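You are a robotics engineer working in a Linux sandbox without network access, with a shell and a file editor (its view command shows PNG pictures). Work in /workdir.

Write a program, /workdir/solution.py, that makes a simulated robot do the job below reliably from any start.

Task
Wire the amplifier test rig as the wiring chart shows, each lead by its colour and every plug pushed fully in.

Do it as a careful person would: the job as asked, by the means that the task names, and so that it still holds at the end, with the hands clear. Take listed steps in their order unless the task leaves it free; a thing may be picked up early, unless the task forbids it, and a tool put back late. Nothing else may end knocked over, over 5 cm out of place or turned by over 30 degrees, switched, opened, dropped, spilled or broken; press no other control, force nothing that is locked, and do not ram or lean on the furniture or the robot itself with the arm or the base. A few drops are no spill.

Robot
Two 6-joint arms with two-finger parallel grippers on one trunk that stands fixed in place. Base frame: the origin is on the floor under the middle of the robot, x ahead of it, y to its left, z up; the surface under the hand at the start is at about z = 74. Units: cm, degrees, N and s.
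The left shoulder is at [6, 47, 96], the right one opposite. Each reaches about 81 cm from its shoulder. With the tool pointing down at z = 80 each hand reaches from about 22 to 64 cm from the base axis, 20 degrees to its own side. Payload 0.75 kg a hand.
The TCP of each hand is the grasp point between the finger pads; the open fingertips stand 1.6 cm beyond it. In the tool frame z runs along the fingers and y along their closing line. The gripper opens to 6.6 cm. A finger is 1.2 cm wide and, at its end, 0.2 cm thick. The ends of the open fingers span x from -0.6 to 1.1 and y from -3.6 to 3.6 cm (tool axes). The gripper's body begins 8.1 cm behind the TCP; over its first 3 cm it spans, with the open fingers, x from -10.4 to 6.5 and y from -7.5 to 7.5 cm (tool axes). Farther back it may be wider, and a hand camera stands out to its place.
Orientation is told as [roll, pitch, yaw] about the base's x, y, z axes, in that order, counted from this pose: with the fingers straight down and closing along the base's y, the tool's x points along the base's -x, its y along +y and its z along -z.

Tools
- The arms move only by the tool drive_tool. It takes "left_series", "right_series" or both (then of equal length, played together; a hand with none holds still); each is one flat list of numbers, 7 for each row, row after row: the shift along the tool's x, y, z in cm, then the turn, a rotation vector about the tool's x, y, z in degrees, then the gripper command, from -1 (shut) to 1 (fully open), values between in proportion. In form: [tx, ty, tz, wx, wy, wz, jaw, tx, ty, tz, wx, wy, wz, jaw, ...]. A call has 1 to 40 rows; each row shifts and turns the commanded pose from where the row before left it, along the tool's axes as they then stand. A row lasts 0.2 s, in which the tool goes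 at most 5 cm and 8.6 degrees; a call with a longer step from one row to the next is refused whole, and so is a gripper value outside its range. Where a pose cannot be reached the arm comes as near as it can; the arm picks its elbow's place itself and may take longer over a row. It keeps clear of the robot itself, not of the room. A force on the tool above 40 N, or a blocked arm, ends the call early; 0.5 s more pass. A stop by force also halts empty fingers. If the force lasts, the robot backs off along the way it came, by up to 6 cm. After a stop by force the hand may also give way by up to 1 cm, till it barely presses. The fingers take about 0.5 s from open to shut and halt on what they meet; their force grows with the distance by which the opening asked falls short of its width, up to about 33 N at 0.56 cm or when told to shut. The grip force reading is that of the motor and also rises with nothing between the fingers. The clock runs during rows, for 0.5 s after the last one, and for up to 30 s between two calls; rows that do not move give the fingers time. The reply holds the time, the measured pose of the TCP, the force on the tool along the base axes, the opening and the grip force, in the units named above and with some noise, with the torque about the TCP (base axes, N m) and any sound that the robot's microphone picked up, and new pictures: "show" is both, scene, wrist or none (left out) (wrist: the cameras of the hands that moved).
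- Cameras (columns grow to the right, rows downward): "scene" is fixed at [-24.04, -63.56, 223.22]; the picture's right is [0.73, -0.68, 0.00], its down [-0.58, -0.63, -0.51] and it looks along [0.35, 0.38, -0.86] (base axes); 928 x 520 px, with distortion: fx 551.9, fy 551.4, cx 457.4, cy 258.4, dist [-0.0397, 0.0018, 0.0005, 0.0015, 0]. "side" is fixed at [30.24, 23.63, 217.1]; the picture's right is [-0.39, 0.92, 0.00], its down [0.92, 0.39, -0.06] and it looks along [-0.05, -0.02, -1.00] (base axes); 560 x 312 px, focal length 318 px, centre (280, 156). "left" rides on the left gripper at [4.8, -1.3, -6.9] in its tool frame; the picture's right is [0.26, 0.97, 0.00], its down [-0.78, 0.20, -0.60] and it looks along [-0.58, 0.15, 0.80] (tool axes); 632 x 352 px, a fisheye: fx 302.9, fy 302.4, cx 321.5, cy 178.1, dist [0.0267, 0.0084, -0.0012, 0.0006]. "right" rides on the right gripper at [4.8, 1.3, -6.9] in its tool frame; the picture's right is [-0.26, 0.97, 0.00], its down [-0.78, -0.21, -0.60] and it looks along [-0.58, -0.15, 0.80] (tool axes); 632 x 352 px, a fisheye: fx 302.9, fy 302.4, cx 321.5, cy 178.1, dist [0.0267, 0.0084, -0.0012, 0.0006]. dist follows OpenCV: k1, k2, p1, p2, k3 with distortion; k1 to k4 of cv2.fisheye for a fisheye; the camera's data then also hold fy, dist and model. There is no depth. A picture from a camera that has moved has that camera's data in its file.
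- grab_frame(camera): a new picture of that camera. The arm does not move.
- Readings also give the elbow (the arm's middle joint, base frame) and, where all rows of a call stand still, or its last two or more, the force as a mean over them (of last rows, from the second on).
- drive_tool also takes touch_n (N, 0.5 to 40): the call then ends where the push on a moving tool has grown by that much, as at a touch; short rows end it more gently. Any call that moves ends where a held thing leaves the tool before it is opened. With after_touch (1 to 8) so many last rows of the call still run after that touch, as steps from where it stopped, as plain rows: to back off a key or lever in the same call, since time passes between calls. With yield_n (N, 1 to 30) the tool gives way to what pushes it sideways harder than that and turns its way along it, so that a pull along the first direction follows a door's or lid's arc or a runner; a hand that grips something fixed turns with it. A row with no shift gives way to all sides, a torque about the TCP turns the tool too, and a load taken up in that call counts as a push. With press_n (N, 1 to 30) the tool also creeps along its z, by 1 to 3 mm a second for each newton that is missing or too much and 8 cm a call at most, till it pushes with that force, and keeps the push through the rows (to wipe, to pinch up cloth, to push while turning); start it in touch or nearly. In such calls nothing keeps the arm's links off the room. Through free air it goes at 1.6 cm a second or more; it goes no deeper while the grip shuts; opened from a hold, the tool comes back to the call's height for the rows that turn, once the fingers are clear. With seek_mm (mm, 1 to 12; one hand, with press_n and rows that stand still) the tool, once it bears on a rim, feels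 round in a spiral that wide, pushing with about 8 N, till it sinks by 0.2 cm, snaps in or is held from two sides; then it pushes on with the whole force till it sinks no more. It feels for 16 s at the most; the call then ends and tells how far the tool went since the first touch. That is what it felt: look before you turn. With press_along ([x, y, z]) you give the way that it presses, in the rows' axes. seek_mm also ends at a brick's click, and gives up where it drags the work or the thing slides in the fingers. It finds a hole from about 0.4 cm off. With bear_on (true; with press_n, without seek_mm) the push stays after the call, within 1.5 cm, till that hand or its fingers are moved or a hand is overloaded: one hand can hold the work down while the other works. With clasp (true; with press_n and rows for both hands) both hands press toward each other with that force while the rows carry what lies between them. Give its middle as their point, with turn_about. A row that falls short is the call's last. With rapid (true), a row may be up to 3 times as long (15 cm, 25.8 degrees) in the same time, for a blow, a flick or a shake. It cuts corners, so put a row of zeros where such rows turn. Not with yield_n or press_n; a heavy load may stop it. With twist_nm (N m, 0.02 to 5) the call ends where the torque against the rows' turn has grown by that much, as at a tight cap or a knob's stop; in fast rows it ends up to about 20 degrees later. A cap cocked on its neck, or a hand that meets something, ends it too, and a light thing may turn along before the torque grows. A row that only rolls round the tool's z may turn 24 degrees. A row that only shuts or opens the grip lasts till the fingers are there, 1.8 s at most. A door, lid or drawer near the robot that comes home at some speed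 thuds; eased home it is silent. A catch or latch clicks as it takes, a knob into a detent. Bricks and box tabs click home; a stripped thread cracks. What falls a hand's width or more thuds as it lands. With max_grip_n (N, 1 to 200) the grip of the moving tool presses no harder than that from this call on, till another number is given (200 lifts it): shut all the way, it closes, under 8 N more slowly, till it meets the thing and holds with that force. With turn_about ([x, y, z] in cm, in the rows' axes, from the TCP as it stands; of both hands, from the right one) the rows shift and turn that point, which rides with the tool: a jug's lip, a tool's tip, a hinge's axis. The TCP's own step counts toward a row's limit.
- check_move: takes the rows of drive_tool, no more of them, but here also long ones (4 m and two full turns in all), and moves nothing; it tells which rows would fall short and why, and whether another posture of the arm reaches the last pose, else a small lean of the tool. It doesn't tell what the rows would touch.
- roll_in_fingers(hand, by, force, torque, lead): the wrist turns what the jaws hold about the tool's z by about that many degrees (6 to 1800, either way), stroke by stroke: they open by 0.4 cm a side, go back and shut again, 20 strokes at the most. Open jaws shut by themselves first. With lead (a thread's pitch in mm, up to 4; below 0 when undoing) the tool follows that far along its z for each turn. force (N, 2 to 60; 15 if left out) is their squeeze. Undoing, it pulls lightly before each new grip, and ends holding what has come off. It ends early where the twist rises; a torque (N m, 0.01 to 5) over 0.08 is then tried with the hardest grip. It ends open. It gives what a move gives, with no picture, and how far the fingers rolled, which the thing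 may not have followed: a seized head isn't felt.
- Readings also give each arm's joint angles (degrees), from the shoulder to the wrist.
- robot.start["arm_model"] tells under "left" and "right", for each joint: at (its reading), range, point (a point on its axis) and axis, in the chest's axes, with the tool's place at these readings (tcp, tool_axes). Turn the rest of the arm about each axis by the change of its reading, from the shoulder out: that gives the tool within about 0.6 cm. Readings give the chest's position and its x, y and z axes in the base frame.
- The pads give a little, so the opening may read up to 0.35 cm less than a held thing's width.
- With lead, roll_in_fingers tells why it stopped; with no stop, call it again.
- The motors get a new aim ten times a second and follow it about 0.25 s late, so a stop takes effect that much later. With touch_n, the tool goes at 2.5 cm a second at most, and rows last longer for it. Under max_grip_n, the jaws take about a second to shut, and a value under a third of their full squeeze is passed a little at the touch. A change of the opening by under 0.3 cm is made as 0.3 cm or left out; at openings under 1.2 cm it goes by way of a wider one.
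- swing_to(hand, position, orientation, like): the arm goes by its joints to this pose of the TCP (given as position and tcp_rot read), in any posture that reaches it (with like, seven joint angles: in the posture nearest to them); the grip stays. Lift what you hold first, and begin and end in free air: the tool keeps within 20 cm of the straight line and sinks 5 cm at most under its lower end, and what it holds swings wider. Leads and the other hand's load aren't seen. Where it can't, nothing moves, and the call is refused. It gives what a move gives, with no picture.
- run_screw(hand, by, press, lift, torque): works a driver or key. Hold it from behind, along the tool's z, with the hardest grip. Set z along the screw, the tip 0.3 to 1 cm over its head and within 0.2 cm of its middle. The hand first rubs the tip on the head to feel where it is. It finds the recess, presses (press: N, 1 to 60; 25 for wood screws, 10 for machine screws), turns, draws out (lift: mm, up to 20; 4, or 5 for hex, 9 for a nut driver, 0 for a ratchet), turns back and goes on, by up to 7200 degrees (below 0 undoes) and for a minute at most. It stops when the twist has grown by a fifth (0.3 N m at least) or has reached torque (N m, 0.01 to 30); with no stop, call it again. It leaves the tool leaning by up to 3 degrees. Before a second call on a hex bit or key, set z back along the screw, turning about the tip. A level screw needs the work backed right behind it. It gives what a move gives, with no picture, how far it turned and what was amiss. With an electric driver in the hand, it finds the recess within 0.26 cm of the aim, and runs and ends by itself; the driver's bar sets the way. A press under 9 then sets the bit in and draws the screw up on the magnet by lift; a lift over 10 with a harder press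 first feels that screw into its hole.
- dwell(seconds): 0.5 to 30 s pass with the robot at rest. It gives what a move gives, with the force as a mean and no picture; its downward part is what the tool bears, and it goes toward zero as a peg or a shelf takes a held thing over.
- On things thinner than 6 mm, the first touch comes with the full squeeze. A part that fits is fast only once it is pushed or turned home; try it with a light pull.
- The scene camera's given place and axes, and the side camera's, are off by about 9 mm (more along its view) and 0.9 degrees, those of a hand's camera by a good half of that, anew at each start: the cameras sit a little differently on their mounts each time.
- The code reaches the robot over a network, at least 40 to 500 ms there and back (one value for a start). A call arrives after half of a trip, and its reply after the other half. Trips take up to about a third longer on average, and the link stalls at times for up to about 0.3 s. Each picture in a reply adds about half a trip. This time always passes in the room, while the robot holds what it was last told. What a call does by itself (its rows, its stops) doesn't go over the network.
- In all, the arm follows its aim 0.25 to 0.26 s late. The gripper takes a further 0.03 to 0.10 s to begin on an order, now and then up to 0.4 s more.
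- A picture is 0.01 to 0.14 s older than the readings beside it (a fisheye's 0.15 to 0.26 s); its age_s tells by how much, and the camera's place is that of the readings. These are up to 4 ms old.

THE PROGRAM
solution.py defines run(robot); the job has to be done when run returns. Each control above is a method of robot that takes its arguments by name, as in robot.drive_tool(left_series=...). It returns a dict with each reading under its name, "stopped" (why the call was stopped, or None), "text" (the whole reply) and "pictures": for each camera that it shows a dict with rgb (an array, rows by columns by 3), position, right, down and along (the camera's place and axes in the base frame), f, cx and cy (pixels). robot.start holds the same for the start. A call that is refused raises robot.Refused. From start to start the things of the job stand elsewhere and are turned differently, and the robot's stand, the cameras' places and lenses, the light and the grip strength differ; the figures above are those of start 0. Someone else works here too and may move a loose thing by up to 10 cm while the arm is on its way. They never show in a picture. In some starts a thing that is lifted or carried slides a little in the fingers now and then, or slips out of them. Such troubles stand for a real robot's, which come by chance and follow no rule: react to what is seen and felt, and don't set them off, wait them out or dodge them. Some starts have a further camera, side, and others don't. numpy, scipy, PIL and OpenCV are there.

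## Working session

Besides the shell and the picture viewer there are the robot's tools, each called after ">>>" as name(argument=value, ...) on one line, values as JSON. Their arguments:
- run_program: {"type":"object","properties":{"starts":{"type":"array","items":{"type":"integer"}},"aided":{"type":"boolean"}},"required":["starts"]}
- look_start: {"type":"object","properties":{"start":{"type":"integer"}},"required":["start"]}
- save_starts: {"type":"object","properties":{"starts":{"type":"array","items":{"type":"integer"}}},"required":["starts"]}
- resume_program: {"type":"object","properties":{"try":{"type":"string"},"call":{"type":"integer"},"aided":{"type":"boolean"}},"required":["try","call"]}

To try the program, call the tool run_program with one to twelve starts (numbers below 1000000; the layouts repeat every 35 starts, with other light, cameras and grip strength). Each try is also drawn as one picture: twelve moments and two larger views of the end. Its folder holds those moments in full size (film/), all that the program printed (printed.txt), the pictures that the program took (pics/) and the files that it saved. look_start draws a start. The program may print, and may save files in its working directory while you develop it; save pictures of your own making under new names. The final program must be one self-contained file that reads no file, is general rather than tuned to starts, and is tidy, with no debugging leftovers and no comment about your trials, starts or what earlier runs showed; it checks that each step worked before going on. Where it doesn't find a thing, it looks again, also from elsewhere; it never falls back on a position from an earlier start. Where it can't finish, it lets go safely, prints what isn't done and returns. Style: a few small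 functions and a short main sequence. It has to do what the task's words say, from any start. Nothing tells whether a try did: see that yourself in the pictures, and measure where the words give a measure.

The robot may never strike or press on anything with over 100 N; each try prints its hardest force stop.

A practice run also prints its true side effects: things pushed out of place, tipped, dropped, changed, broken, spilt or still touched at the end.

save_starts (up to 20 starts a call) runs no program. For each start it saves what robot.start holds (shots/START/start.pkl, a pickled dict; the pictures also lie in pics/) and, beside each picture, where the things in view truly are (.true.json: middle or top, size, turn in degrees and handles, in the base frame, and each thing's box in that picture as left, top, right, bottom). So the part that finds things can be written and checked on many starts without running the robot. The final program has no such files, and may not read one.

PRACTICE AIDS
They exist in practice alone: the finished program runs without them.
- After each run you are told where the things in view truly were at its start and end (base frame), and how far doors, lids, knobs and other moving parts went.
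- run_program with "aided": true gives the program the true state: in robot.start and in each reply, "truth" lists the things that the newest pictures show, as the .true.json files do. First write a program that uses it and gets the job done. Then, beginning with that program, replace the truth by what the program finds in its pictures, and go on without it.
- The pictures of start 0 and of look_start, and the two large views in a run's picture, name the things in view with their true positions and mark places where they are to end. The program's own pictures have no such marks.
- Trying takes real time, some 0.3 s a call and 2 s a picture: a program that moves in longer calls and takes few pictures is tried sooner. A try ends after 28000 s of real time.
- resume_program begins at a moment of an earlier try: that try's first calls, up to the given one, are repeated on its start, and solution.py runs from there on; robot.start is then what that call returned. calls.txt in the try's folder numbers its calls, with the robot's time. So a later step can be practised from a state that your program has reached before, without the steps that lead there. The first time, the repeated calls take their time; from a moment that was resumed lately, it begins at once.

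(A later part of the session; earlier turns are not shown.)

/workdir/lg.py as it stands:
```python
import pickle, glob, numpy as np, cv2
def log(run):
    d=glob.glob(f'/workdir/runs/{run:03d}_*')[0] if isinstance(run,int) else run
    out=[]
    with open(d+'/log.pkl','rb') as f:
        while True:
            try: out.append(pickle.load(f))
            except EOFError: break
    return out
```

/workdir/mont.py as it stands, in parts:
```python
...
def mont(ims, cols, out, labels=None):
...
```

View /workdir/v/a.png

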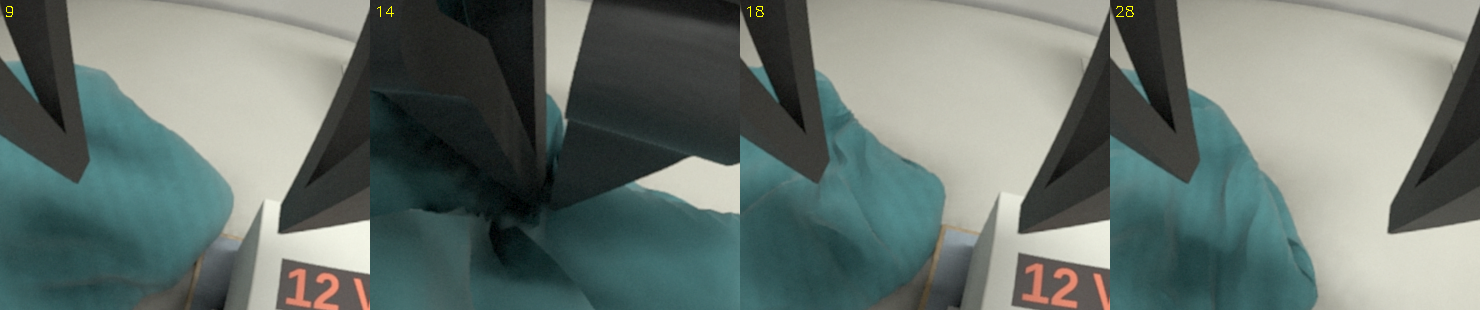

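```bash
cd /workdir && cat runs/028_start7/times.txt | tr '\n' ';'; python - <<'EOF'
from lg import *; from mont import *
L=log(28); ims=[]
for k,(cx,cy) in ((9,(340,265)),(18,(340,265))):
    p=L[k][2]['pictures']['left']['rgb'][::-1,::-1,::-1][cy-50:cy+50,cx-60:cx+60]
    ims.append(cv2.resize(np.clip((p/255.)**.6*255,0,255).astype(np.uint8),None,fx=3.5,fy=3.5,interpolation=cv2.INTER_CUBIC))
p=L[27][2]['pictures']['left']['rgb'][::-1,::-1,::-1][:350,:420]; ims.append(np.clip((p/255.)**.6*255,0,255).astype(np.uint8))
mont(ims,3,'v/a.png',['9','18','27'])
EOF
```

```text
8 9.5 10.7 0;9 3.1 2.0 1;10 13.4 1.4 0;11 60.7 2.0 0;12 63.1 1.5 0;13 112.6 2.6 0;14 97.5 2.6 1;15 46.2 1.6 0;16 43.4 1.8 0;17 18.8 1.2 0;18 2.5 1.6 1;19 2.9 2.0 1;20 2.2 2.2 0;21 1.2 1.2 0;22 1.4 1.0 0;23 3.3 1.6 0;24 61.3 2.7 0;25 16.8 1.2 0;26 1.4 1.4 0;27 3.0 2.2 1;28 3.4 2.7 1;
```

View /workdir/v/a.png

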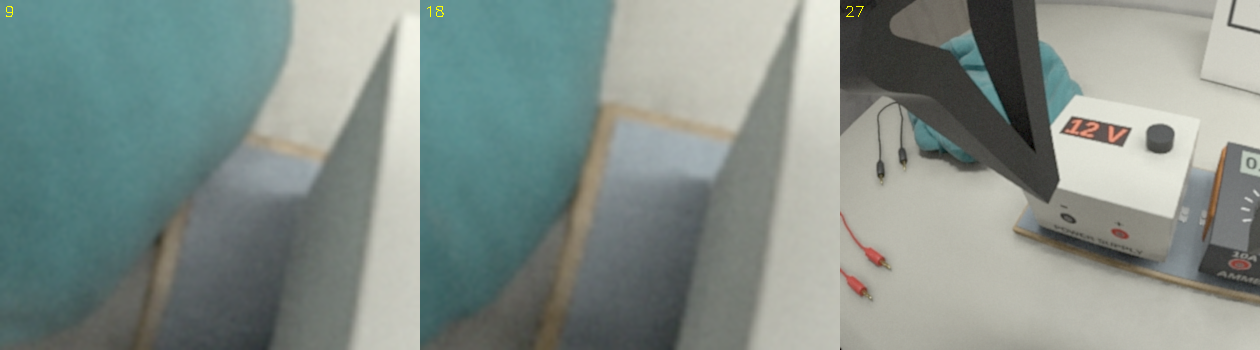

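```bash
cd /workdir; ls; wc -l src/*.py; cat src/10_geometry.py
```

```text
a1.pkl
a1.py
a2.pkl
a2.py
a3.py
a4.py
a5.pkl
a5.py
a6.npy
a6.py
a7.py
b1.py
b2.py
b3.pkl
b3.py
b4.py
b5.py
b6.pkl
b6.py
ba.pkl
ba.py
base.py
build.py
c1.pkl
c1.py
c2.py
c3.pkl
c3.py
cal.pkl
cal.py
cal2.pkl
cam.py
d1.py
dev.py
e1.py
e2.py
e3.py
e4.py
e5.py
exp.py
kin.py
lg.py
mont.py
mounts.pkl
pics
r1.py
replay.py
runs
shots
show.py
solution.py
src
src_old3
start0
t1.py
t10.py
t2.py
t3.py
t4.py
t5.py
t6.py
t7.py
t8.py
t9.py
trk.py
v
z1.py
z2.py
z3.py
zoom.py
   95 src/10_geometry.py
  181 src/20_edges.py
  115 src/30_plugs.py
  186 src/40_arms.py
  203 src/50_rig.py
    0 src/60_leads.py
    2 src/90_main.py
  782 total
"""Wire the amplifier test rig with two soft arms and their hand cameras.

The rig stands loose and slides before a plug goes home. It is therefore slid to where one hand
can hold it from behind while the other presses the plugs in, side by side, and then put back.
Poses are 4 x 4 matrices, in cm. Rig frame: origin on the table under the middle of the front
faces, x into the sockets, z up. Plug frame: origin at the body's rear shoulder, x to the pin.
"""
from collections import namedtuple
from contextlib import suppress
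from itertools import product

import cv2
import numpy as np
from numpy.linalg import inv, norm
from scipy.optimize import least_squares
from scipy.spatial.transform import Rotation

TABLE = 74.0
SOCKET_Z = 4.24
SOCKETS = {'supply -': 31.72, 'supply +': 27.31, '10A': 17.99, 'COM': 13.98, 'DC +': 6.55, 'DC -': 2.97,
           'IN': -1.24, 'SPK +': -5.42, 'SPK -': -9.02, 'OUT': -17.22, 'speaker +': -27.48,
           'speaker -': -31.48}
CHART = {'yellow': ('COM', 'DC +'), 'red': ('supply +', '10A'), 'black': ('supply -', 'DC -'),
         'green': ('OUT', 'IN'), 'blue': ('speaker +', 'SPK +'), 'white': ('speaker -', 'SPK -')}
# Left side, right side, top, back and colour of each unit on the rig's board.
UNITS = [(35.5, 23.53, 8.16, 10.56, (150, 145, 128)), (20.74, 11.21, 6.18, 10.72, (45, 43, 42)),
         (8.7, -11.19, 6.18, 9.84, (45, 43, 42)), (-13.7, -20.67, 6.14, 10.0, (150, 145, 128)),
         (-23.52, -35.4, 8.14, 10.7, (135, 100, 55))]


class Hitch(Exception):
    """A step that went wrong."""


# ---------------------------------------------------------------- geometry

def unit(v):
    return v / (norm(v, axis=-1, keepdims=True) + 1e-12)


def pose(position=(0, 0, 0), roll=0, pitch=0, yaw=0):
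    T = np.eye(4)
    T[:3, :3] = Rotation.from_euler('xyz', [roll, pitch, yaw], degrees=True).as_matrix()
    T[:3, 3] = position
    return T


def hand(position, roll=0, pitch=0, yaw=0):
    """A tool pose, with the angles counted from fingers straight down."""
    return pose(position, roll, pitch, yaw) @ np.diag([-1., 1, -1, 1])


def heading(T):
    return np.degrees(np.arctan2(T[1, 0], T[0, 0]))


def facing(tool):
    """The yaw of a tool that points roughly down."""
    return heading(tool @ pose(yaw=90)) - 90


def shifted(T, x=0, y=0, z=0):
    return pose((x, y, z)) @ T


def placed(T, points):
    return np.asarray(points, float) @ T[:3, :3].T + T[:3, 3]


def nudged(T, step):
    """T shifted by step[:3] and turned about its own origin by the rotation vector step[3:]."""
    T = T.copy()
    T[:3, :3] = cv2.Rodrigues(step[3:])[0] @ T[:3, :3]
    T[:3, 3] += step[:3]
    return T


def difference(A, B):
    """The step that takes B to A."""
    return np.r_[A[:3, 3] - B[:3, 3], Rotation.from_matrix(A[:3, :3] @ B[:3, :3].T).as_rotvec()]


def level(T, height):
    """T laid flat at that height."""
    return pose((*T[:2, 3], height), yaw=heading(T))


def wrapped(angle):
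    return (angle + 180) % 360 - 180


def grid(*axes):
    return np.stack(np.meshgrid(*axes, indexing='ij'), -1)
```

```bash
cd /workdir; cat src/40_arms.py; cat src/50_rig.py
```

```text
# ---------------------------------------------------------------- arms

JOINTS = [0, 1, 3, 4, 5, 6]
STIFFNESS = np.array([310, 340, 600, 150, 250, 60]) / np.radians(1)
# Where friction leaves each joint beside its command, after rising and after falling.
LAG = np.radians([[-.25, -.37, -.3, -.5, -.3, -.3], [.25, 1.03, .56, .5, .3, .3]])


class Arm:
    """A soft arm. `tool` is the true pose of its TCP: the read joints plus their `offsets`."""

    def __init__(self, robot, side):
        model, chest = robot.start['arm_model'][side], pose(robot.start['chest position'])
        chest[:3, :3] = np.transpose(robot.start['chest axes'])
        self.robot, self.side, self.sign = robot, side, 1 if side == 'left' else -1
        self.zero, self.limits = np.radians(model['at'])[JOINTS], np.radians(model['range'])[JOINTS]
        self.points = placed(chest, model['point'])[JOINTS]
        self.axes = unit(np.array(model['axis'])[JOINTS] @ chest[:3, :3].T)
        self.rest = chest @ pose(model['tcp'])
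        self.rest[:3, :3] = Rotation.from_matrix(chest[:3, :3] @ np.transpose(model['tool_axes'])).as_matrix()
        self.offsets, self.lag, self.trail = np.zeros(6), LAG.copy(), np.zeros(6)
        self.mount, self.other, self.grip, self.jaws, self.adrift = None, None, None, 6.6, False
        self.read(robot.start)
        self.command = self.joints

    @property
    def tool(self):
        return self.forward(self.joints + self.offsets)[0]

    def read(self, reply):
        side = self.side
        self.opening, self.picture = reply[side + '_gripper_width'], reply.get('pictures', {}).get(side)
        self.heard = reply.get('heard') or ''
        self.joints = self.solve(hand(reply[side + '_position'], *reply[side + '_tcp_rot']),
                                 np.radians(reply[side + '_joint angles'])[JOINTS])

    def view(self):
        view = View(self.picture, self.opening)
        view.camera = self.tool @ self.mount
        view.cover_fingers(self.mount)
        return view

    def forward(self, joints):
        """Tool pose and Jacobian at these joint angles."""
        T, axes, points = np.eye(4), [], []
        for axis, point, angle in zip(self.axes, self.points, joints - self.zero):
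            axes.append(T[:3, :3] @ axis)
            points.append(placed(T, point))
            step = np.eye(4)
            step[:3, :3] = cv2.Rodrigues(axis * angle)[0]
            step[:3, 3] = point - step[:3, :3] @ point
            T = T @ step
        T = T @ self.rest
        return T, np.c_[np.cross(axes, T[:3, 3] - points), axes].T

    def bearing(self, T):
        return np.degrees(np.arctan2(*(T[:2, 3] - self.points[0, :2])[::-1]))

    def coordinates(self, joints):
        """The tool's position, roll, pitch and yaw; the yaw follows the wrist without wrapping."""
        T, turn = self.forward(joints)[0], np.degrees(joints[0] - joints[5]) * self.axes[0, 2]
        roll, pitch, yaw = Rotation.from_matrix((T @ hand((0, 0, 0)))[:3, :3]).as_euler('xyz', degrees=True)
        return np.r_[T[:3, 3], roll, pitch, turn + wrapped(yaw - turn)]

    def solve(self, T, joints=None):
        if joints is None:
            bearing, way = self.bearing(T), self.axes[0, 2]
            joints = np.radians([bearing * way, 10, 90, 0, 70, wrapped(bearing - facing(T)) * way])
        weights = np.repeat([1, 20], 3)
        for _ in range(40):
            here, J = self.forward(joints)
            miss, J = difference(T, here) * weights, J * weights[:, None]
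            if norm(miss) < 1e-3:
                break
            step = np.linalg.solve(J.T @ J + .05 * np.eye(6), J.T @ miss)
            joints = joints + step * min(1, .3 / abs(step).max())
        return joints

    def reaches(self, T):
        """Whether the arm gets there with its elbow and its wrist still bent."""
        joints = self.solve(T)
        return (norm(difference(T, self.forward(joints)[0])) < .02
                and joints[2] > np.radians(35) and joints[4] * np.cos(joints[3]) > np.radians(13)
                and np.all(abs(joints - self.limits.mean(1)) < np.ptp(self.limits, axis=1) / 2 - .05))

    def clears_body(self, T):
        """Whether the robot's own body leaves room for this pose."""
        rows = self.rows(self.solve(T) - self.offsets, 4)
        return 'in reach' in self.robot.check_move(**{self.side + '_series': rows})['text']

    def command_for(self, goal, push):
        """Joint command that brings the tool to rest at the goal, or presses there with the force `push`."""
        joints = self.solve(goal) - self.offsets
        if push is not None:
            return joints - self.trail + self.forward(joints)[1][:3].T @ push / STIFFNESS
        if norm(goal[:3, 3] - self.tool[:3, 3]) > 10:
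            self.lag = LAG.copy()
        joints[3:] = np.where(abs(joints - self.joints) < np.radians(.4), self.joints, joints)[3:]
        here, J = self.forward(joints + self.offsets)
        joints[:3] += np.linalg.lstsq(J[:3, :3], goal[:3, 3] - here[:3, 3], .05)[0]
        way = joints - self.joints
        return joints - np.select([way > 4e-4, way < -4e-4], self.lag, np.clip(self.joints - self.command, *self.lag))

    def learn_lag(self, before):
        lag, way, middle = self.trail, self.joints - before, self.lag.mean(0)
        self.lag[0] = np.where((way > 4e-4) & (lag < middle) | (lag < self.lag[0]), lag, self.lag[0])
        self.lag[1] = np.where((way < -4e-4) & (lag > middle) | (lag > self.lag[1]), lag, self.lag[1])
        self.lag = np.clip(self.lag, 4 * LAG[0], 4 * LAG[1])

    def rows(self, command, count, hold=0):
        """Rows that lead straight from the present command to this one."""
        path = np.linspace(self.coordinates(self.command), self.coordinates(command), count + 1)
        poses = [hand(c[:3], *c[3:]) for c in path]
        steps = [difference(inv(a) @ b, np.eye(4)) for a, b in zip(poses, poses[1:])] + [np.zeros(6)] * hold
        return [float(v) for step in steps for v in (*step[:3], *np.degrees(step[3:]), self.jaws / 3.3 - 1)]

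    def reset_command(self):
        """After a stop, tell the robot the commanded pose outright, so that later steps count from it."""
        if self.adrift:
            *position, roll, pitch, yaw = map(float, self.coordinates(self.command))
            with suppress(self.robot.Refused):
                self.read(self.robot.swing_to(hand=self.side, position=position, orientation=[roll, pitch, wrapped(yaw)],
                                              like=np.insert(np.degrees(self.command), 2, 0).tolist()))
                self.adrift = False
                note('reset', self.side, np.degrees(self.joints - self.command))

    def go(self, goal, push=None, **options):
        move({self: goal}, {} if push is None else {self: push}, **options)

    def set_jaws(self, width):
        self.jaws = width
        drive({self: self.command}, hold=3)

    def holds(self):
        return self.jaws == 0 and .8 < self.opening < 1.2


def drive(commands, speed=4, hold=1, look=False):
    """Take the arms to these joint commands together."""
    ways = [arm.coordinates(command) - arm.coordinates(arm.command) for arm, command in commands.items()]
    count = int(max(max(norm(way[:3]) / speed, norm(way[3:]) / 6.5) for way in ways)) + 1
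    series = {arm.side + '_series': arm.rows(command, count, hold + look) for arm, command in commands.items()}
    first = next(iter(commands))
    for row in range(0, count + hold + look, 40):
        reply = first.robot.drive_tool(show='wrist' if look and row + 40 > count + hold else 'none',
                                       **{key: rows[7 * row:7 * row + 280] for key, rows in series.items()})
        short = 'out of reach' in reply['text']
        for arm in (first, first.other):
            arm.read(reply)
            if reply['stopped'] or short and arm in commands:
                arm.command, arm.adrift = arm.joints, True
        if reply['stopped'] or short:
            raise Hitch('the arm was stopped')
    for arm, command in commands.items():
        arm.command = command


def move(goals, pushes=(), speed=4, **options):
    """Take the tools to these true poses: through free air, or on the same way with `pushes` (N)."""
    pushes, before = dict(pushes), {arm: arm.joints for arm in goals}
    drive({arm: arm.command_for(goal, pushes.get(arm)) for arm, goal in goals.items()}, speed, **options)
    for arm in goals:
        note('move', arm.side[0], arm.coordinates(arm.joints + arm.offsets).round(1), 'err', difference(arm.tool, goals[arm]) * DEG, 'w', arm.opening, 'F', force(arm).round(), 'lag', np.degrees(arm.joints - arm.command).round(1))
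        if arm not in pushes:
            arm.trail = arm.joints - arm.command
            if speed < 1:
                arm.learn_lag(before[arm])


def rise(*arms, height=13):
    """Lift the hands that are lower than that over the table."""
    low = {arm: shifted(arm.tool, z=TABLE + height - arm.tool[2, 3]) for arm in arms if arm.tool[2, 3] < TABLE + height - 1.5}
    if low:
        move(low)
    for arm in arms:
        arm.reset_command()


def first_lean(arm, make, leans):
    """The first of the leans with which the arm reaches the pose `make(*lean)`."""
    for lean in leans:
        if arm.reaches(make(*lean)):
            return lean
    raise Hitch('a place is out of reach')


# ---------------------------------------------------------------- finding the rig

OFFSET_SPREAD = np.radians([.9, .4, .4, 2, 1.5, 1.5])
# Place before the rig and roll, pitch and yaw of the left hand; the right hand mirrors them.
SURVEY = [((-11, 22, 23), 0, -15, 0), ((-10, 26, 19), 0, -10, 35), ((-11, 21, 18), 0, -10, -45),
          ((-15, 17, 12), -15, -25, 0), ((-15, 45, 16), 0, -15, -60), ((-9, 32, 13), 10, -20, 0)]


class Bench:
    """The two arms, the rig's pose and the colour that sits in each socket."""

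    def __init__(self, robot):
        self.arms = left, right = Arm(robot, 'left'), Arm(robot, 'right')
        left.other, right.other = right, left
        self.rig, self.home, self.plugged = pose((49, 0, TABLE)), None, {}


def mirrored(arm, position, roll=0, pitch=0, yaw=0):
    return hand(np.multiply(position, (1, arm.sign, 1)), roll * arm.sign, pitch, yaw * arm.sign)


def find_mounts(arms):
    """Find each camera's true place on its hand from the outline of the open fingers."""
    fits = {arm: [] for arm in arms}
    for spot in ((27, 42, 98), (24, 30, 92), (27, 55, 94), (22, 36, 88)):
        move({arm: mirrored(arm, spot, pitch=5) for arm in arms}, look=True)
        for arm in arms:
            camera = pose(arm.picture['position'])
            camera[:3, :3] = np.transpose([arm.picture[axis] for axis in ('right', 'down', 'along')])
            fits[arm].append(fit_model(View(arm.picture, arm.opening), finger_edges(arm.opening),
                                       inv(camera) @ arm.tool, (1.8, 1.8, 1.8), (.7, .7, .7, .4, .4, .4)))
            arm.mount = inv(max(fits[arm], key=share).to_camera)
            note('mount', arm.side, share(fits[arm][-1]), arm.mount[:3, 3])
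        if all(max(map(share, fits[arm])) > .62 for arm in arms):
            return


def fit_rig(view, guess, span, spread):
    yaws = np.linspace(-6, 6, 5) if span[1] > 5 else (0,)
    fit = fit_model(view, RIG_EDGES, inv(view.camera) @ guess, span, spread, yaws)
    note('rigfit', span, fit.score, share(fit), difference(view.camera @ fit.to_camera, guess) * DEG)
    return fit if share(fit) > (.2 if span[1] > 2 else .12) and fit.score > 25 else None


def calibrate(bench, sightings):
    """Find the joint offsets and the rig's pose that explain all sightings (arm, joints, fit)."""
    slack = np.diag(np.repeat([.07, np.radians(.15)], 3) ** 2)
    weights = [inv(np.linalg.cholesky(inv(fit.certainty + 1e-2 * np.eye(6)) + slack)) for *_, fit in sightings]

    def misfit(x):
        bench.rig, terms = pose(x[:3], yaw=x[3]), [[(x[2] - TABLE) / .03]]
        for arm, offsets in zip(bench.arms, x[4:].reshape(2, 6)):
            arm.offsets = offsets * OFFSET_SPREAD
        for weight, (arm, joints, fit) in zip(weights, sightings):
            seen = arm.forward(joints + arm.offsets)[0] @ arm.mount @ fit.to_camera
            terms.append(weight @ difference(inv(seen) @ bench.rig @ fit.pivot, fit.pivot))
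        return np.concatenate(terms + [x[4:]])

    guess = np.r_[bench.rig[:3, 3], heading(bench.rig), *(arm.offsets / OFFSET_SPREAD for arm in bench.arms)]
    misfit(least_squares(misfit, guess, loss='soft_l1', f_scale=2, ftol=1e-5, max_nfev=30).x)
    note('calib', bench.rig[:3, 3], heading(bench.rig), *(np.degrees(a.offsets) for a in bench.arms), 'cost', norm(misfit(np.r_[bench.rig[:3, 3], heading(bench.rig), *(arm.offsets / OFFSET_SPREAD for arm in bench.arms)])) ** 2)


def survey(bench):
    """Look at the rig from several sides, which also shows each arm's joint offsets."""
    find_mounts(bench.arms)
    sightings = []
    for tried, (spot, *angles) in enumerate(SURVEY * 2, 1):
        spot = spot if sightings else (*spot[:2], 23)
        move({arm: bench.rig @ mirrored(arm, spot, *angles) for arm in bench.arms}, look=True)
        for arm in bench.arms:
            known = sum(seer is arm for seer, *_ in sightings)
            fit = (known and fit_rig(arm.view(), bench.rig, (2.5, 2.5, 1), (2, 2, 2, 4, 4, 4))
                   or fit_rig(arm.view(), bench.rig, (10, 16, 2), (8, 8, 3, 4, 4, 6)))
            if fit:
                sightings.append((arm, arm.joints, fit))
                calibrate(bench, sightings)
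        if tried >= len(SURVEY) and all(sum(seer is arm for seer, *_ in sightings) > 3 for arm in bench.arms):
            bench.home = bench.rig
            return
    raise Hitch('the rig was not found')


def sight_rig(bench, arm, span=1.5):
    """The rig's pose as this arm's newest picture shows it, or None."""
    view = arm.view()
    fit = fit_rig(view, bench.rig, (span, span, 0), (span, span, .2, .25, .25, span))
    if fit:
        bench.rig = level(view.camera @ fit.to_camera @ fit.pivot, 0) @ pose(-fit.pivot[:3, 3] * (1, 1, 0))
        bench.rig[2, 3] = TABLE
        return view.camera @ fit.to_camera


def locate_rig(bench, arm, y):
    """Look at the rig from above its front at y, and from further places if need be."""
    rise(arm)
    arm.jaws = 6.6
    for x, aside, z in ((-5, 0, 18), (-8, 8, 23), (-2, 14, 23)):
        arm.go(bench.rig @ hand((x, y + aside * arm.sign, z), pitch=-5), look=True)
        if sight_rig(bench, arm, 2.5) is not None or sight_rig(bench, arm, 12) is not None:
            return
    raise Hitch('the rig is lost from sight')


def park(*arms):
    rise(*arms)
    move({arm: mirrored(arm, (28, 52, 96), pitch=10) for arm in arms})


# ---------------------------------------------------------------- moving and holding the rig

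def finger_at(rig, position, pitch, roll):
    """A tool pose at a place in the rig's frame, leaning back and then sideways."""
    return rig @ pose(position, roll=roll) @ hand((0, 0, 0), pitch=pitch)


def rig_between(left, right, y):
    """The rig's pose with the fronts of its ends at these x."""
    return pose(((left + right) / 2, y, TABLE), yaw=np.degrees(np.arcsin((right - left) / 70)))


def ends_of(rig):
    return placed(rig, [(0, 35, 0), (0, -35, 0)])[:, 0]


def station(bench, arm):
    """Where the other arm can brace this arm's sockets; the far end stands before what lay beside it."""
    far = np.clip(bench.home[0, 3] - 17, 24, 36)
    return rig_between(*(min(36, far + 10), far)[::arm.sign], -14.5 * arm.sign)


def contact(bench, arm, where):
    """A place on the end unit for the shut fingers: the tool's pose and the way out, in the rig's frame."""
    def touch(pitch, roll):
        spot = {'back': (12.3, 31, 7.4), 'front': (-1.15 - pitch / 33, 34, 7.6), 'side': (5.4, 36.3, 7)}[where]
        return finger_at(np.eye(4), np.multiply(spot, (1, arm.sign, 1)), pitch, -roll * arm.sign)

    out = {'back': (1, 0, 0), 'front': (-1, 0, 0), 'side': (0, arm.sign, 0)}[where]
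    leans = {'back': product((0, 10, 20, 30), (-20, -10)), 'front': product([0], (-15, -5, 5, 12)),
             'side': product((25, 35), (-5, 10))}[where]
    lean = first_lean(arm, lambda *lean: bench.rig @ pose(out) @ touch(*lean), [lean[::-1] for lean in leans])
    return touch(*lean), np.array(out)


def shove(bench, arms, where, goal):
    """Slide the rig to the goal with fingers at the back, front or side of these arms' end units."""
    def poses(rig, gap, up=0):
        return {arm: rig @ pose(gap * out + (0, 0, up)) @ touch for arm, (touch, out) in contacts.items()}

    contacts, start = {arm: contact(bench, arm, where) for arm in arms}, bench.rig
    rise(*bench.arms)
    for arm in arms:
        arm.jaws = 0
    for gap, up in ((-1 if where == 'back' else 1.3, 6), (1.3, 2.6), (1.3, 0)):
        move(poses(start, gap, up))
    move(poses(start, .4), speed=.5)
    bench.rig = goal
    move(poses(goal, 0), {arm: -11 / len(arms) * goal[:3, :3] @ out for arm, (_, out) in contacts.items()}, speed=1)
    move(poses(goal, 1.3), speed=1.5)
    move(poses(goal, 1, 6))


def slide_rig(bench, goal):
    """Bring the rig to the goal: first nearer, then sideways, then away, looking after each shove."""
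    for _ in range(12):
        ends, wanted, y = ends_of(bench.rig), ends_of(goal), bench.rig[1, 3]
        aside = goal[1, 3] - y
        note('slide miss', wanted - ends, aside)
        if max(ends - wanted) > 1.5:
            plan = bench.arms, 'back', rig_between(*np.minimum(ends, wanted), y)
        elif abs(aside) > 1.2:
            plan = [bench.arms[int(aside > 0)]], 'side', shifted(bench.rig, y=aside)
        elif max(wanted - ends) > 1.8:
            plan = bench.arms, 'front', rig_between(*np.maximum(ends, wanted), y)
        else:
            return
        with suppress(Hitch):
            shove(bench, *plan)
        arm = plan[0][-int(bench.rig[1, 3] < 0)]
        locate_rig(bench, arm, 24 * arm.sign)
    raise Hitch('the rig could not be moved')


def brace(bench, arm, socket):
    """Set the shut fingers behind the rig, beside the socket or as near to it as the arm reaches."""
    def hook(y, back, gap=0, z=5.6):
        return finger_at(bench.rig, (back + 1.65 + gap, y, z), -12, -30 * arm.sign)

    spots = [(y, back) for left, right, _, back, _ in UNITS[1:-1] for y in np.linspace(right, left, 9) + arm.sign * .5
             if (y - SOCKETS[socket]) * arm.sign > 8 and right + .4 < y < left - .4]
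    locate_rig(bench, arm, SOCKETS[socket] / 2 + 22 * arm.sign)
    y, back = first_lean(arm, lambda *spot: hook(*spot, 1), sorted(spots, key=lambda spot: spot[0] * arm.sign))
    arm.jaws = 0
    arm.go(shifted(hook(y, back, -1, 13), y=5 * arm.sign))
    arm.go(shifted(hook(y, back, .7, 8), y=arm.sign))
    arm.go(hook(y, back, .7))
    arm.go(hook(y, back, .2), speed=.5)
    arm.go(hook(y, back), push=(-2, 0, 0), speed=.5)
    note('brace', y, placed(inv(bench.rig), arm.tool[:3, 3]) - (back + 1.65, y, 5.6), force(arm).round())
    if norm(arm.tool[:3, 3] - hook(y, back)[:3, 3]) > 1.5:
        raise Hitch('the rig is not held')
```

```bash
cd /workdir; cat src/20_edges.py; cat src/30_plugs.py
```

```text
# ---------------------------------------------------------------- pictures and edge models

def tones(rgb):
    """Log brightness and two log colour differences: their changes do not depend on the light."""
    mix = np.array([[1 / 3, 1 / 3, 1 / 3], [1, 0, -1], [.5, -1, .5]], np.float32)
    return np.log(np.asarray(rgb, np.float32) + 25) @ mix.T


def sample(image, uv):
    maps = uv.astype(np.float32).reshape(-1, uv.shape[-2], 2)
    return cv2.remap(image, maps, None, cv2.INTER_LINEAR).reshape(*uv.shape[:-1], -1)


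class View:
    """A hand camera's picture; `free` marks the pixels that the fingers do not cover."""

    def __init__(self, picture, opening):
        self.lens, self.opening = picture, opening
        self.tones = tones(picture['rgb'])
        self.free = np.pad(np.ones(np.subtract(self.tones.shape[:2], 8), np.float32), 4)

    def pixels(self, points):
        """Fisheye projection of points given in the camera's frame."""
        radius = np.hypot(points[..., 0], points[..., 1]) + 1e-9
        angle, k = np.arctan2(radius, points[..., 2]), self.lens['dist']
        scale = angle * np.polyval([*k[::-1], 1], angle * angle) / radius
        return (points[..., :2] * scale[..., None] * (self.lens['f'], self.lens['fy'])
                + (self.lens['cx'], self.lens['cy']))

    def slopes(self, blur):
        smooth = cv2.GaussianBlur(self.tones, (0, 0), blur)
        return [cv2.Sobel(smooth, -1, *axis, scale=1 / 8) * self.free[..., None]
                for axis in ((1, 0), (0, 1))]

    def cover(self, corners):
        """Mark the convex body with these corners (camera frame) as hiding what lies behind it."""
        mixes = np.concatenate([corners * s + corners[:, None] * (1 - s) for s in (0, .25, .5)])
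        outline = cv2.convexHull(self.pixels(mixes.reshape(-1, 3)).astype(np.int32))
        cv2.fillPoly(self.free, [outline], 0)
        cv2.polylines(self.free, [outline], True, 0, 5)

    def cover_fingers(self, mount):
        tip = [(-.17, 0, 1.6), (.78, 0, 1.6), (.78, .2, 1.6)]
        waist = [(-1.3, .3, -1.3), (1, .4, -2.4), (1.6, 1.9, -2.5)]
        root = [(-4.4, 2, -15), (-1.3, 1, -8.4), (1, 3.9, -3.8), (2.5, 3.1, -4.9), (-6, 4.5, -7.4)]
        for side in (1, -1):
            for part in (tip + waist, waist + root):
                self.cover(placed(inv(mount), np.add(part, (0, self.opening / 2, 0)) * (1, side, 1)))


def line(a, b, outward, change=(0, 0, 0), spacing=.4):
    """Edge samples: point, tangent, outward direction, change of tones outward (0: unknown)."""
    a, b = np.array(a, float), np.array(b, float)
    count = max(2, int(norm(b - a) / spacing))
    return [[a + (b - a) * (i + .5) / count, unit(b - a), outward, change] for i in range(count)]


def ring(y, radius, change, count=20):
    spokes = [np.array([0, np.cos(a), np.sin(a)]) for a in np.arange(count) * 2 * np.pi / count]
    return [[(-.05, y, SOCKET_Z) + radius * s, np.cross((1, 0, 0), s), s, change] for s in spokes]


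def rig_edges():
    mat, wood, table, rim = tones([(100, 108, 116), (125, 97, 58), (190, 180, 165), (150, 146, 132)])
    red, black, dark, lid, board = tones([(150, 30, 30), (33, 32, 30), (45, 43, 42), (68, 65, 63), (40, 90, 170)])
    edges = line((-.9, 37.55, 1.06), (-.9, -37.55, 1.06), (-1, 0, 0), wood - mat, .6)
    edges += line((-1.22, 38, 0), (-1.22, -38, 0), (-1, 0, -1), table - wood, .6)
    edges += line((.96, 7.77, 6.31), (.96, -10.23, 6.31), (-1, 0, 0), lid - board, .6)
    for side, y in ((1, 7.77), (-1, -10.23)):
        edges += line((-.9, 37.55 * side, 1.06), (3, 37.55 * side, 1.06), (0, side, 0), wood - mat)
        edges += line((.96, y, 6.31), (6, y, 6.31), (0, side, 0), lid - board)
    for left, right, top, back, colour in UNITS:
        edges += line((0, left, 1.06), (0, right, 1.06), (-1, 0, -1), mat - tones(colour))
        edges += line((0, left, top), (0, right, top), (1, 0, 1), tones(np.multiply(colour, 1.5)) - tones(colour))
        edges += line((back, left, top), (back, right, top), (1, 0, 0), spacing=.6)
        for side, y in ((1, left), (-1, right)):
            edges += line((0, y, 1.06), (0, y, top), (0, side, 0), spacing=.3)
            edges += line((0, y, top), (back, y, top), (0, side, 0), spacing=.8)
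    for name, y in SOCKETS.items():
        if name in ('IN', 'OUT'):
            edges += ring(y, .23, (1, 0, 0), 10)
        if name[-1] in '+A':
            edges += ring(y, .68, rim - red)
        elif -12 < y < 20:
            edges += ring(y, .92, dark - rim)
        elif name != 'OUT':
            edges += ring(y, .69, rim - black)
    return np.array(edges)


def finger_edges(opening):
    edges = []
    for side in (1, -1):
        corners = [(-1.476, .354, -2), (-.173, 0, 1.59), (.776, 0, 1.6), (.776, .203, 1.6), (1.31, 1.319, -1)]
        corners = np.add(corners, (0, opening / 2, 0)) * (1, side, 1)
        for i, outward in ((0, (-1, -side, 0)), (1, (0, -side, 1)), (3, (1, side, 1))):
            edges += line(corners[i], corners[i + 1], outward, (1, 0, 0), .09)
    return np.array(edges)


RIG_EDGES = rig_edges()
Fit = namedtuple('Fit', 'score matched visible to_camera pivot certainty')


def project_edges(view, edges, to_camera):
    """Pixels and picture normals of edge samples."""
    uv, along, outward = (view.pixels(placed(to_camera, edges[:, 0] + offset))
                          for offset in (0, .01 * edges[:, 1], .01 * edges[:, 2]))
    normal = unit(along - uv)[:, ::-1] * (1, -1)
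    return uv, normal * np.sign(((outward - uv) * normal).sum(1, keepdims=True))


def edge_response(slopes, uv, normal, change):
    """Contrast across each edge sample at the pixels uv, and its likeness (0..1) to that edge."""
    gx, gy = sample(slopes[0], uv), sample(slopes[1], uv)
    across = gx * normal[:, None, :1] + gy * normal[:, None, 1:]
    size = np.sqrt((gx ** 2 + gy ** 2).sum(-1)) + 1e-9
    contrast = np.where(change.any(1)[:, None], (across * unit(change)[:, None]).sum(-1), norm(across, axis=-1))
    return contrast, np.clip(contrast / size, 0, 1) ** 4 * size / (size + .02)


def edge_offsets(slopes, uv, normal, change, reach):
    """Distance along the normal to the best matching picture edge, and that match's quality."""
    steps = np.arange(-reach - 1, reach + 1.01, .5)
    contrast, like = edge_response(slopes, uv[:, None] + steps[:, None] * normal[:, None], normal, change)
    before, here, after = contrast[:, :-2], contrast[:, 1:-1], contrast[:, 2:]
    merit = ((here > before) & (here >= after) & (here > .012)) * like[:, 1:-1]
    best = np.arange(len(uv)), (merit * np.exp(-.5 * (steps[1:-1] / reach) ** 2)).argmax(1)
    bend = np.minimum(before[best] - 2 * here[best] + after[best], -1e-9)
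    offset = steps[1:-1][best[1]] + np.clip((before[best] - after[best]) / bend, -1, 1) / 4
    return offset, np.where(merit[best] > .3, merit[best], 0)


def refine(view, slopes, edges, to_camera, guess, spread, pivot, reaches=(9, 6, 4, 3, 2, 2)):
    """Slide a model onto the picture's edges, held near the guess (both: model to camera)."""
    pivot = pose(pivot)
    prior = 1 / np.r_[spread[:3], np.radians(spread[3:])] ** 2
    for reach in reaches:
        uv, normal = project_edges(view, edges, to_camera)
        offset, quality = edge_offsets(slopes, uv, normal, edges[:, 3], reach)
        pull = np.stack([((view.pixels(placed(to_camera, edges[:, 0] + 1e-3 * e)) - uv) * normal).sum(1)
                         for e in np.eye(3)], 1) / 1e-3
        J = np.c_[pull, np.cross(edges[:, 0] - pivot[:3, 3], pull)]
        drift, step = difference(inv(guess) @ to_camera @ pivot, pivot), np.zeros(6)
        for tolerance in (1, .6, .35, .35):
            weight = quality / (1 + ((offset - J @ step) / (reach * tolerance)) ** 2) ** 2
            certainty = J.T @ (J * weight[:, None]) / 4
            step = np.linalg.solve(certainty + np.diag(prior), J.T @ (weight * offset) / 4 - prior * drift)
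        to_camera = to_camera @ nudged(pivot, step) @ inv(pivot)
    score = weight.sum() - prior @ (drift + step) ** 2 / 2
    return Fit(score, weight, sample(view.free, uv)[:, 0], to_camera, pivot, certainty)


def share(fit):
    """How much of the model's visible edges was found in the picture."""
    return fit.matched.sum() / max(fit.visible.sum(), 60)


def fit_model(view, edges, guess, span, spread, yaws=(0,)):
    """The model's best fit within shifts of `span` round the guess."""
    distance = norm(placed(guess, edges[:, 0]), axis=1)
    edges, cell = edges[distance < distance.min() + 30], np.percentile(distance, 15) / 60
    shifts = grid(*[np.linspace(-s, s, 2 * round(s / cell / k) + 1) * (s > cell * k / 2)
                    for s, k in zip(span, (1, 1, 2))]).reshape(-1, 3)
    coarse, few, trials = view.slopes(3), edges[::1 + len(edges) // 250], []
    for yaw in yaws:
        turned = guess @ pose(yaw=yaw)
        normal = project_edges(view, few, turned)[1]
        merit = np.concatenate([
            edge_response(coarse, view.pixels(placed(turned, few[:, :1] + part)), normal, few[:, 3])[1].sum(0)
            for part in np.array_split(shifts, 1 + len(shifts) // 500)])
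        for _ in range(6):
            best = merit.argmax()
            trials.append((merit[best], turned @ pose(shifts[best])))
            merit[norm(shifts - shifts[best], axis=1) < 3.1 * cell] = -1
    fine = view.slopes(1)
    starts = [guess] + [T for _, T in sorted(trials, key=lambda t: -t[0])[:7]]
    pivot = placed(inv(guess), (0, 0, 12))
    return max((refine(view, fine, edges, T, guess, spread, pivot) for T in starts), key=lambda fit: fit.score)


# ---------------------------------------------------------------- finding plugs

PIXEL, RADIUS = .1, .55
# Tones of each lead and of a gilt pin against the table top.
LOOKS = {'black': (-.95, -.04, .02), 'red': (-.58, .8, .4), 'yellow': (-.27, .92, -.33),
         'green': (-.53, -.13, -.41), 'blue': (-.45, -.8, .06), 'white': (.18, -.03, 0), 'pin': (-.3, .25, -.08)}
Plug = namedtuple('Plug', 'score colour pose')


def patch(xs, ys):
    """Points that fill the range xs at the distances ys on both sides of a plug's axis."""
    return grid(np.arange(xs[0], xs[1] + .01, .15), np.r_[ys, np.negative(ys)]).reshape(-1, 2)


BODY, TAIL, PIN = patch((.08, 2.7), (.1, .3, .45)), patch((-1.2, -.15), (.05,)), patch((3, 4.1), (.05,))
BESIDE, JAWS = patch((0, 2.7), (.7, .9, 1.1)), patch((.3, 2.1), (.85, 1.1, 1.35))
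ENDS = np.r_[patch((2.85, 3.5), (.3, .45)), patch((-.75, -.15), (.5, .65)), patch((4.6, 5), (.1,))]


def likeness(contrast, colour):
    """How much (0..1) each pixel's contrast with the table is that of the colour."""
    weights = (1, 1.5, 2) if colour in ('black', 'white') else (.35, 1, 1.5)
    look, contrast = np.multiply(LOOKS[colour], weights), contrast * weights
    along = contrast @ unit(look)
    across = norm(contrast - along[..., None] * unit(look), axis=-1)
    return (np.clip(along / norm(look) * 2.5 - .8, 0, 1)
            * np.clip(2 - across / (.05 + .25 * np.abs(along)), 0, 1)).astype(np.float32)


def table_contrast(view, corner, size):
    """The picture redrawn at the height of a lying plug's axis, as contrast with the table round about."""
    axes = [c + np.arange(0, s, PIXEL) for c, s in zip(corner, size)]
    points = placed(inv(view.camera), grid(*axes, [TABLE + RADIUS])[:, :, 0])
    uv = view.pixels(points)
    image, seen = sample(view.tones, uv), (sample(view.free, uv)[..., 0] > .9) & (norm(points, axis=-1) < 48)
    sparse = np.pad(np.where(seen[..., None], image, np.inf)[3::6, 3::6], ((5, 5), (5, 5), (0, 0)), 'edge')
    windows = np.lib.stride_tricks.sliding_window_view(sparse, (11, 11), (0, 1))
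    ranked = np.sort(windows.reshape(*windows.shape[:3], -1))
    rank = (np.isfinite(ranked).sum(-1) * (.6, .5, .5)).astype(int)
    table = np.nan_to_num(np.take_along_axis(ranked, rank[..., None], -1)[..., 0], posinf=0)
    return (image - cv2.resize(table.astype(np.float32), image.shape[1::-1])) * seen[..., None], seen


def plug_edges(colour, eye):
    """A plug's outline as seen from `eye`, in parts: two sides, the front, two pin sides, the tail."""
    facing, change = np.arctan2(eye[2], eye[1]), np.negative(LOOKS[colour])

    def spoke(turn):
        return np.array([0, np.cos(facing + turn), np.sin(facing + turn)])

    def flank(side, x0, r0, x1, r1, change):
        out = spoke(side * np.arccos(r0 / np.hypot(*eye[1:])))
        return line((x0, 0, 0) + r0 * out, (x1, 0, 0) + r1 * out, out, change, .2)

    rim = [spoke(turn + np.pi * (eye[0] > 2.7)) for turn in (-1.1, -.9, -.7, -.5, .5, .7, .9, 1.1)]
    front = [[(2.7, 0, 0) + .56 * s, np.cross((1, 0, 0), s), (1, 0, 0), change] for s in rim]
    return ([flank(side, 0, .56, 2.7, .56, change) for side in (1, -1)] + [front]
            + [flank(side, 3.1, .2, 4.11, .2, (0, 0, 0)) for side in (1, -1)]
            + [flank(1, -1, .22, -.15, .37, change) + flank(-1, -1, .22, -.15, .37, change)])


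def fit_plug(view, slopes, colour, guess, spread):
    """The plug's pose near the guess, and how well each part of its outline shows."""
    to_camera = inv(view.camera) @ guess
    parts = plug_edges(colour, inv(to_camera)[:3, 3])
    reach = max(2, 55 / norm(to_camera[:3, 3]))
    fit = refine(view, slopes, np.concatenate(parts), to_camera, to_camera, spread, (1.35, 0, 0), (2 * reach, reach, reach))
    shown = [part.mean() for part in np.split(fit.matched, np.cumsum([len(part) for part in parts])[:-1])]
    return view.camera @ fit.to_camera, np.array(shown)


def coverage(image, points, poses):
    """An image's mean over a plug's points, for plugs with their middles and headings at `poses`."""
    c, s = np.cos(np.radians(poses[:, 2:])), np.sin(np.radians(poses[:, 2:]))
    x, y = points[:, 0] - 1.35, points[:, 1]
    uv = np.stack([poses[:, 1:2] + s * x + c * y, poses[:, :1] + c * x - s * y], -1) / PIXEL
    return sample(image.astype(np.float32, copy=False), uv).mean((1, 2))


def plug_shapes(own, pin):
    """Score, middle and heading of each plug-shaped patch in the images of lead and pin colour."""
    def best_of(poses):
        poses = poses.reshape(-1, 3)
        merit = sum(weight * coverage(image, points, poses) for weight, image, points in (
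            (1, own, BODY), (.3, own, TAIL), (.3, pin, PIN), (-.7, own, BESIDE), (-.5, own, ENDS)))
        return merit.max() / 1.6, poses[merit.argmax()]

    blobs = cv2.GaussianBlur(own, (0, 0), 4) - cv2.GaussianBlur(own, (0, 0), 14)
    peaks = np.argwhere((blobs > .25) & (blobs == cv2.dilate(blobs, np.ones((11, 11)))))
    coarse, fine = np.linspace(-.75, .75, 7), np.linspace(-.2, .2, 5)
    for peak in sorted(peaks, key=lambda p: -blobs[tuple(p)])[:25]:
        _, rough = best_of(grid(coarse, coarse, np.arange(0, 360, 12)) + (*peak * PIXEL, 0))
        yield best_of(grid(fine, fine, np.arange(-9, 10, 3)) + rough)


def find_plugs(view, colours, middle, reach):
    """Plugs of these colours lying on the table within `reach` of `middle`, the freest first."""
    corner = np.subtract(middle[:2], reach + 4)
    contrast, seen = table_contrast(view, corner, (2 * reach + 8,) * 2)
    slopes, clutter, plugs = view.slopes(.8), norm(contrast, axis=-1) > .3, []
    for colour in colours:
        own = likeness(contrast, colour)
        pin = likeness(contrast, 'pin') if colour != 'green' else np.clip(abs(contrast[..., 0]) * 5, 0, 1) * (1 - own)
        for score, at in plug_shapes(own, pin):
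            visible, body, tip, crowded = (coverage(image, points, at[None])[0] for image, points in (
                (seen, np.r_[BODY, PIN]), (own, BODY), (pin, PIN), (clutter, JAWS)))
            if score > .5 and visible > .9 and body > .6 and tip > .35:
                guess = pose((*corner + at[:2], TABLE + RADIUS), yaw=at[2]) @ pose((-1.35, 0, 0))
                plug, shown = fit_plug(view, slopes, colour, guess, (.3, .3, .01, .1, .1, 8))
                note('cand', colour, plug[:2, 3], heading(plug), 'score', score, body, tip, crowded, shown)
                if shown.mean() > .15:
                    plugs.append(Plug(score + shown.mean() - 2 * crowded, colour, level(plug, TABLE + RADIUS)))
    return sorted(plugs, key=lambda plug: -plug.score)
```

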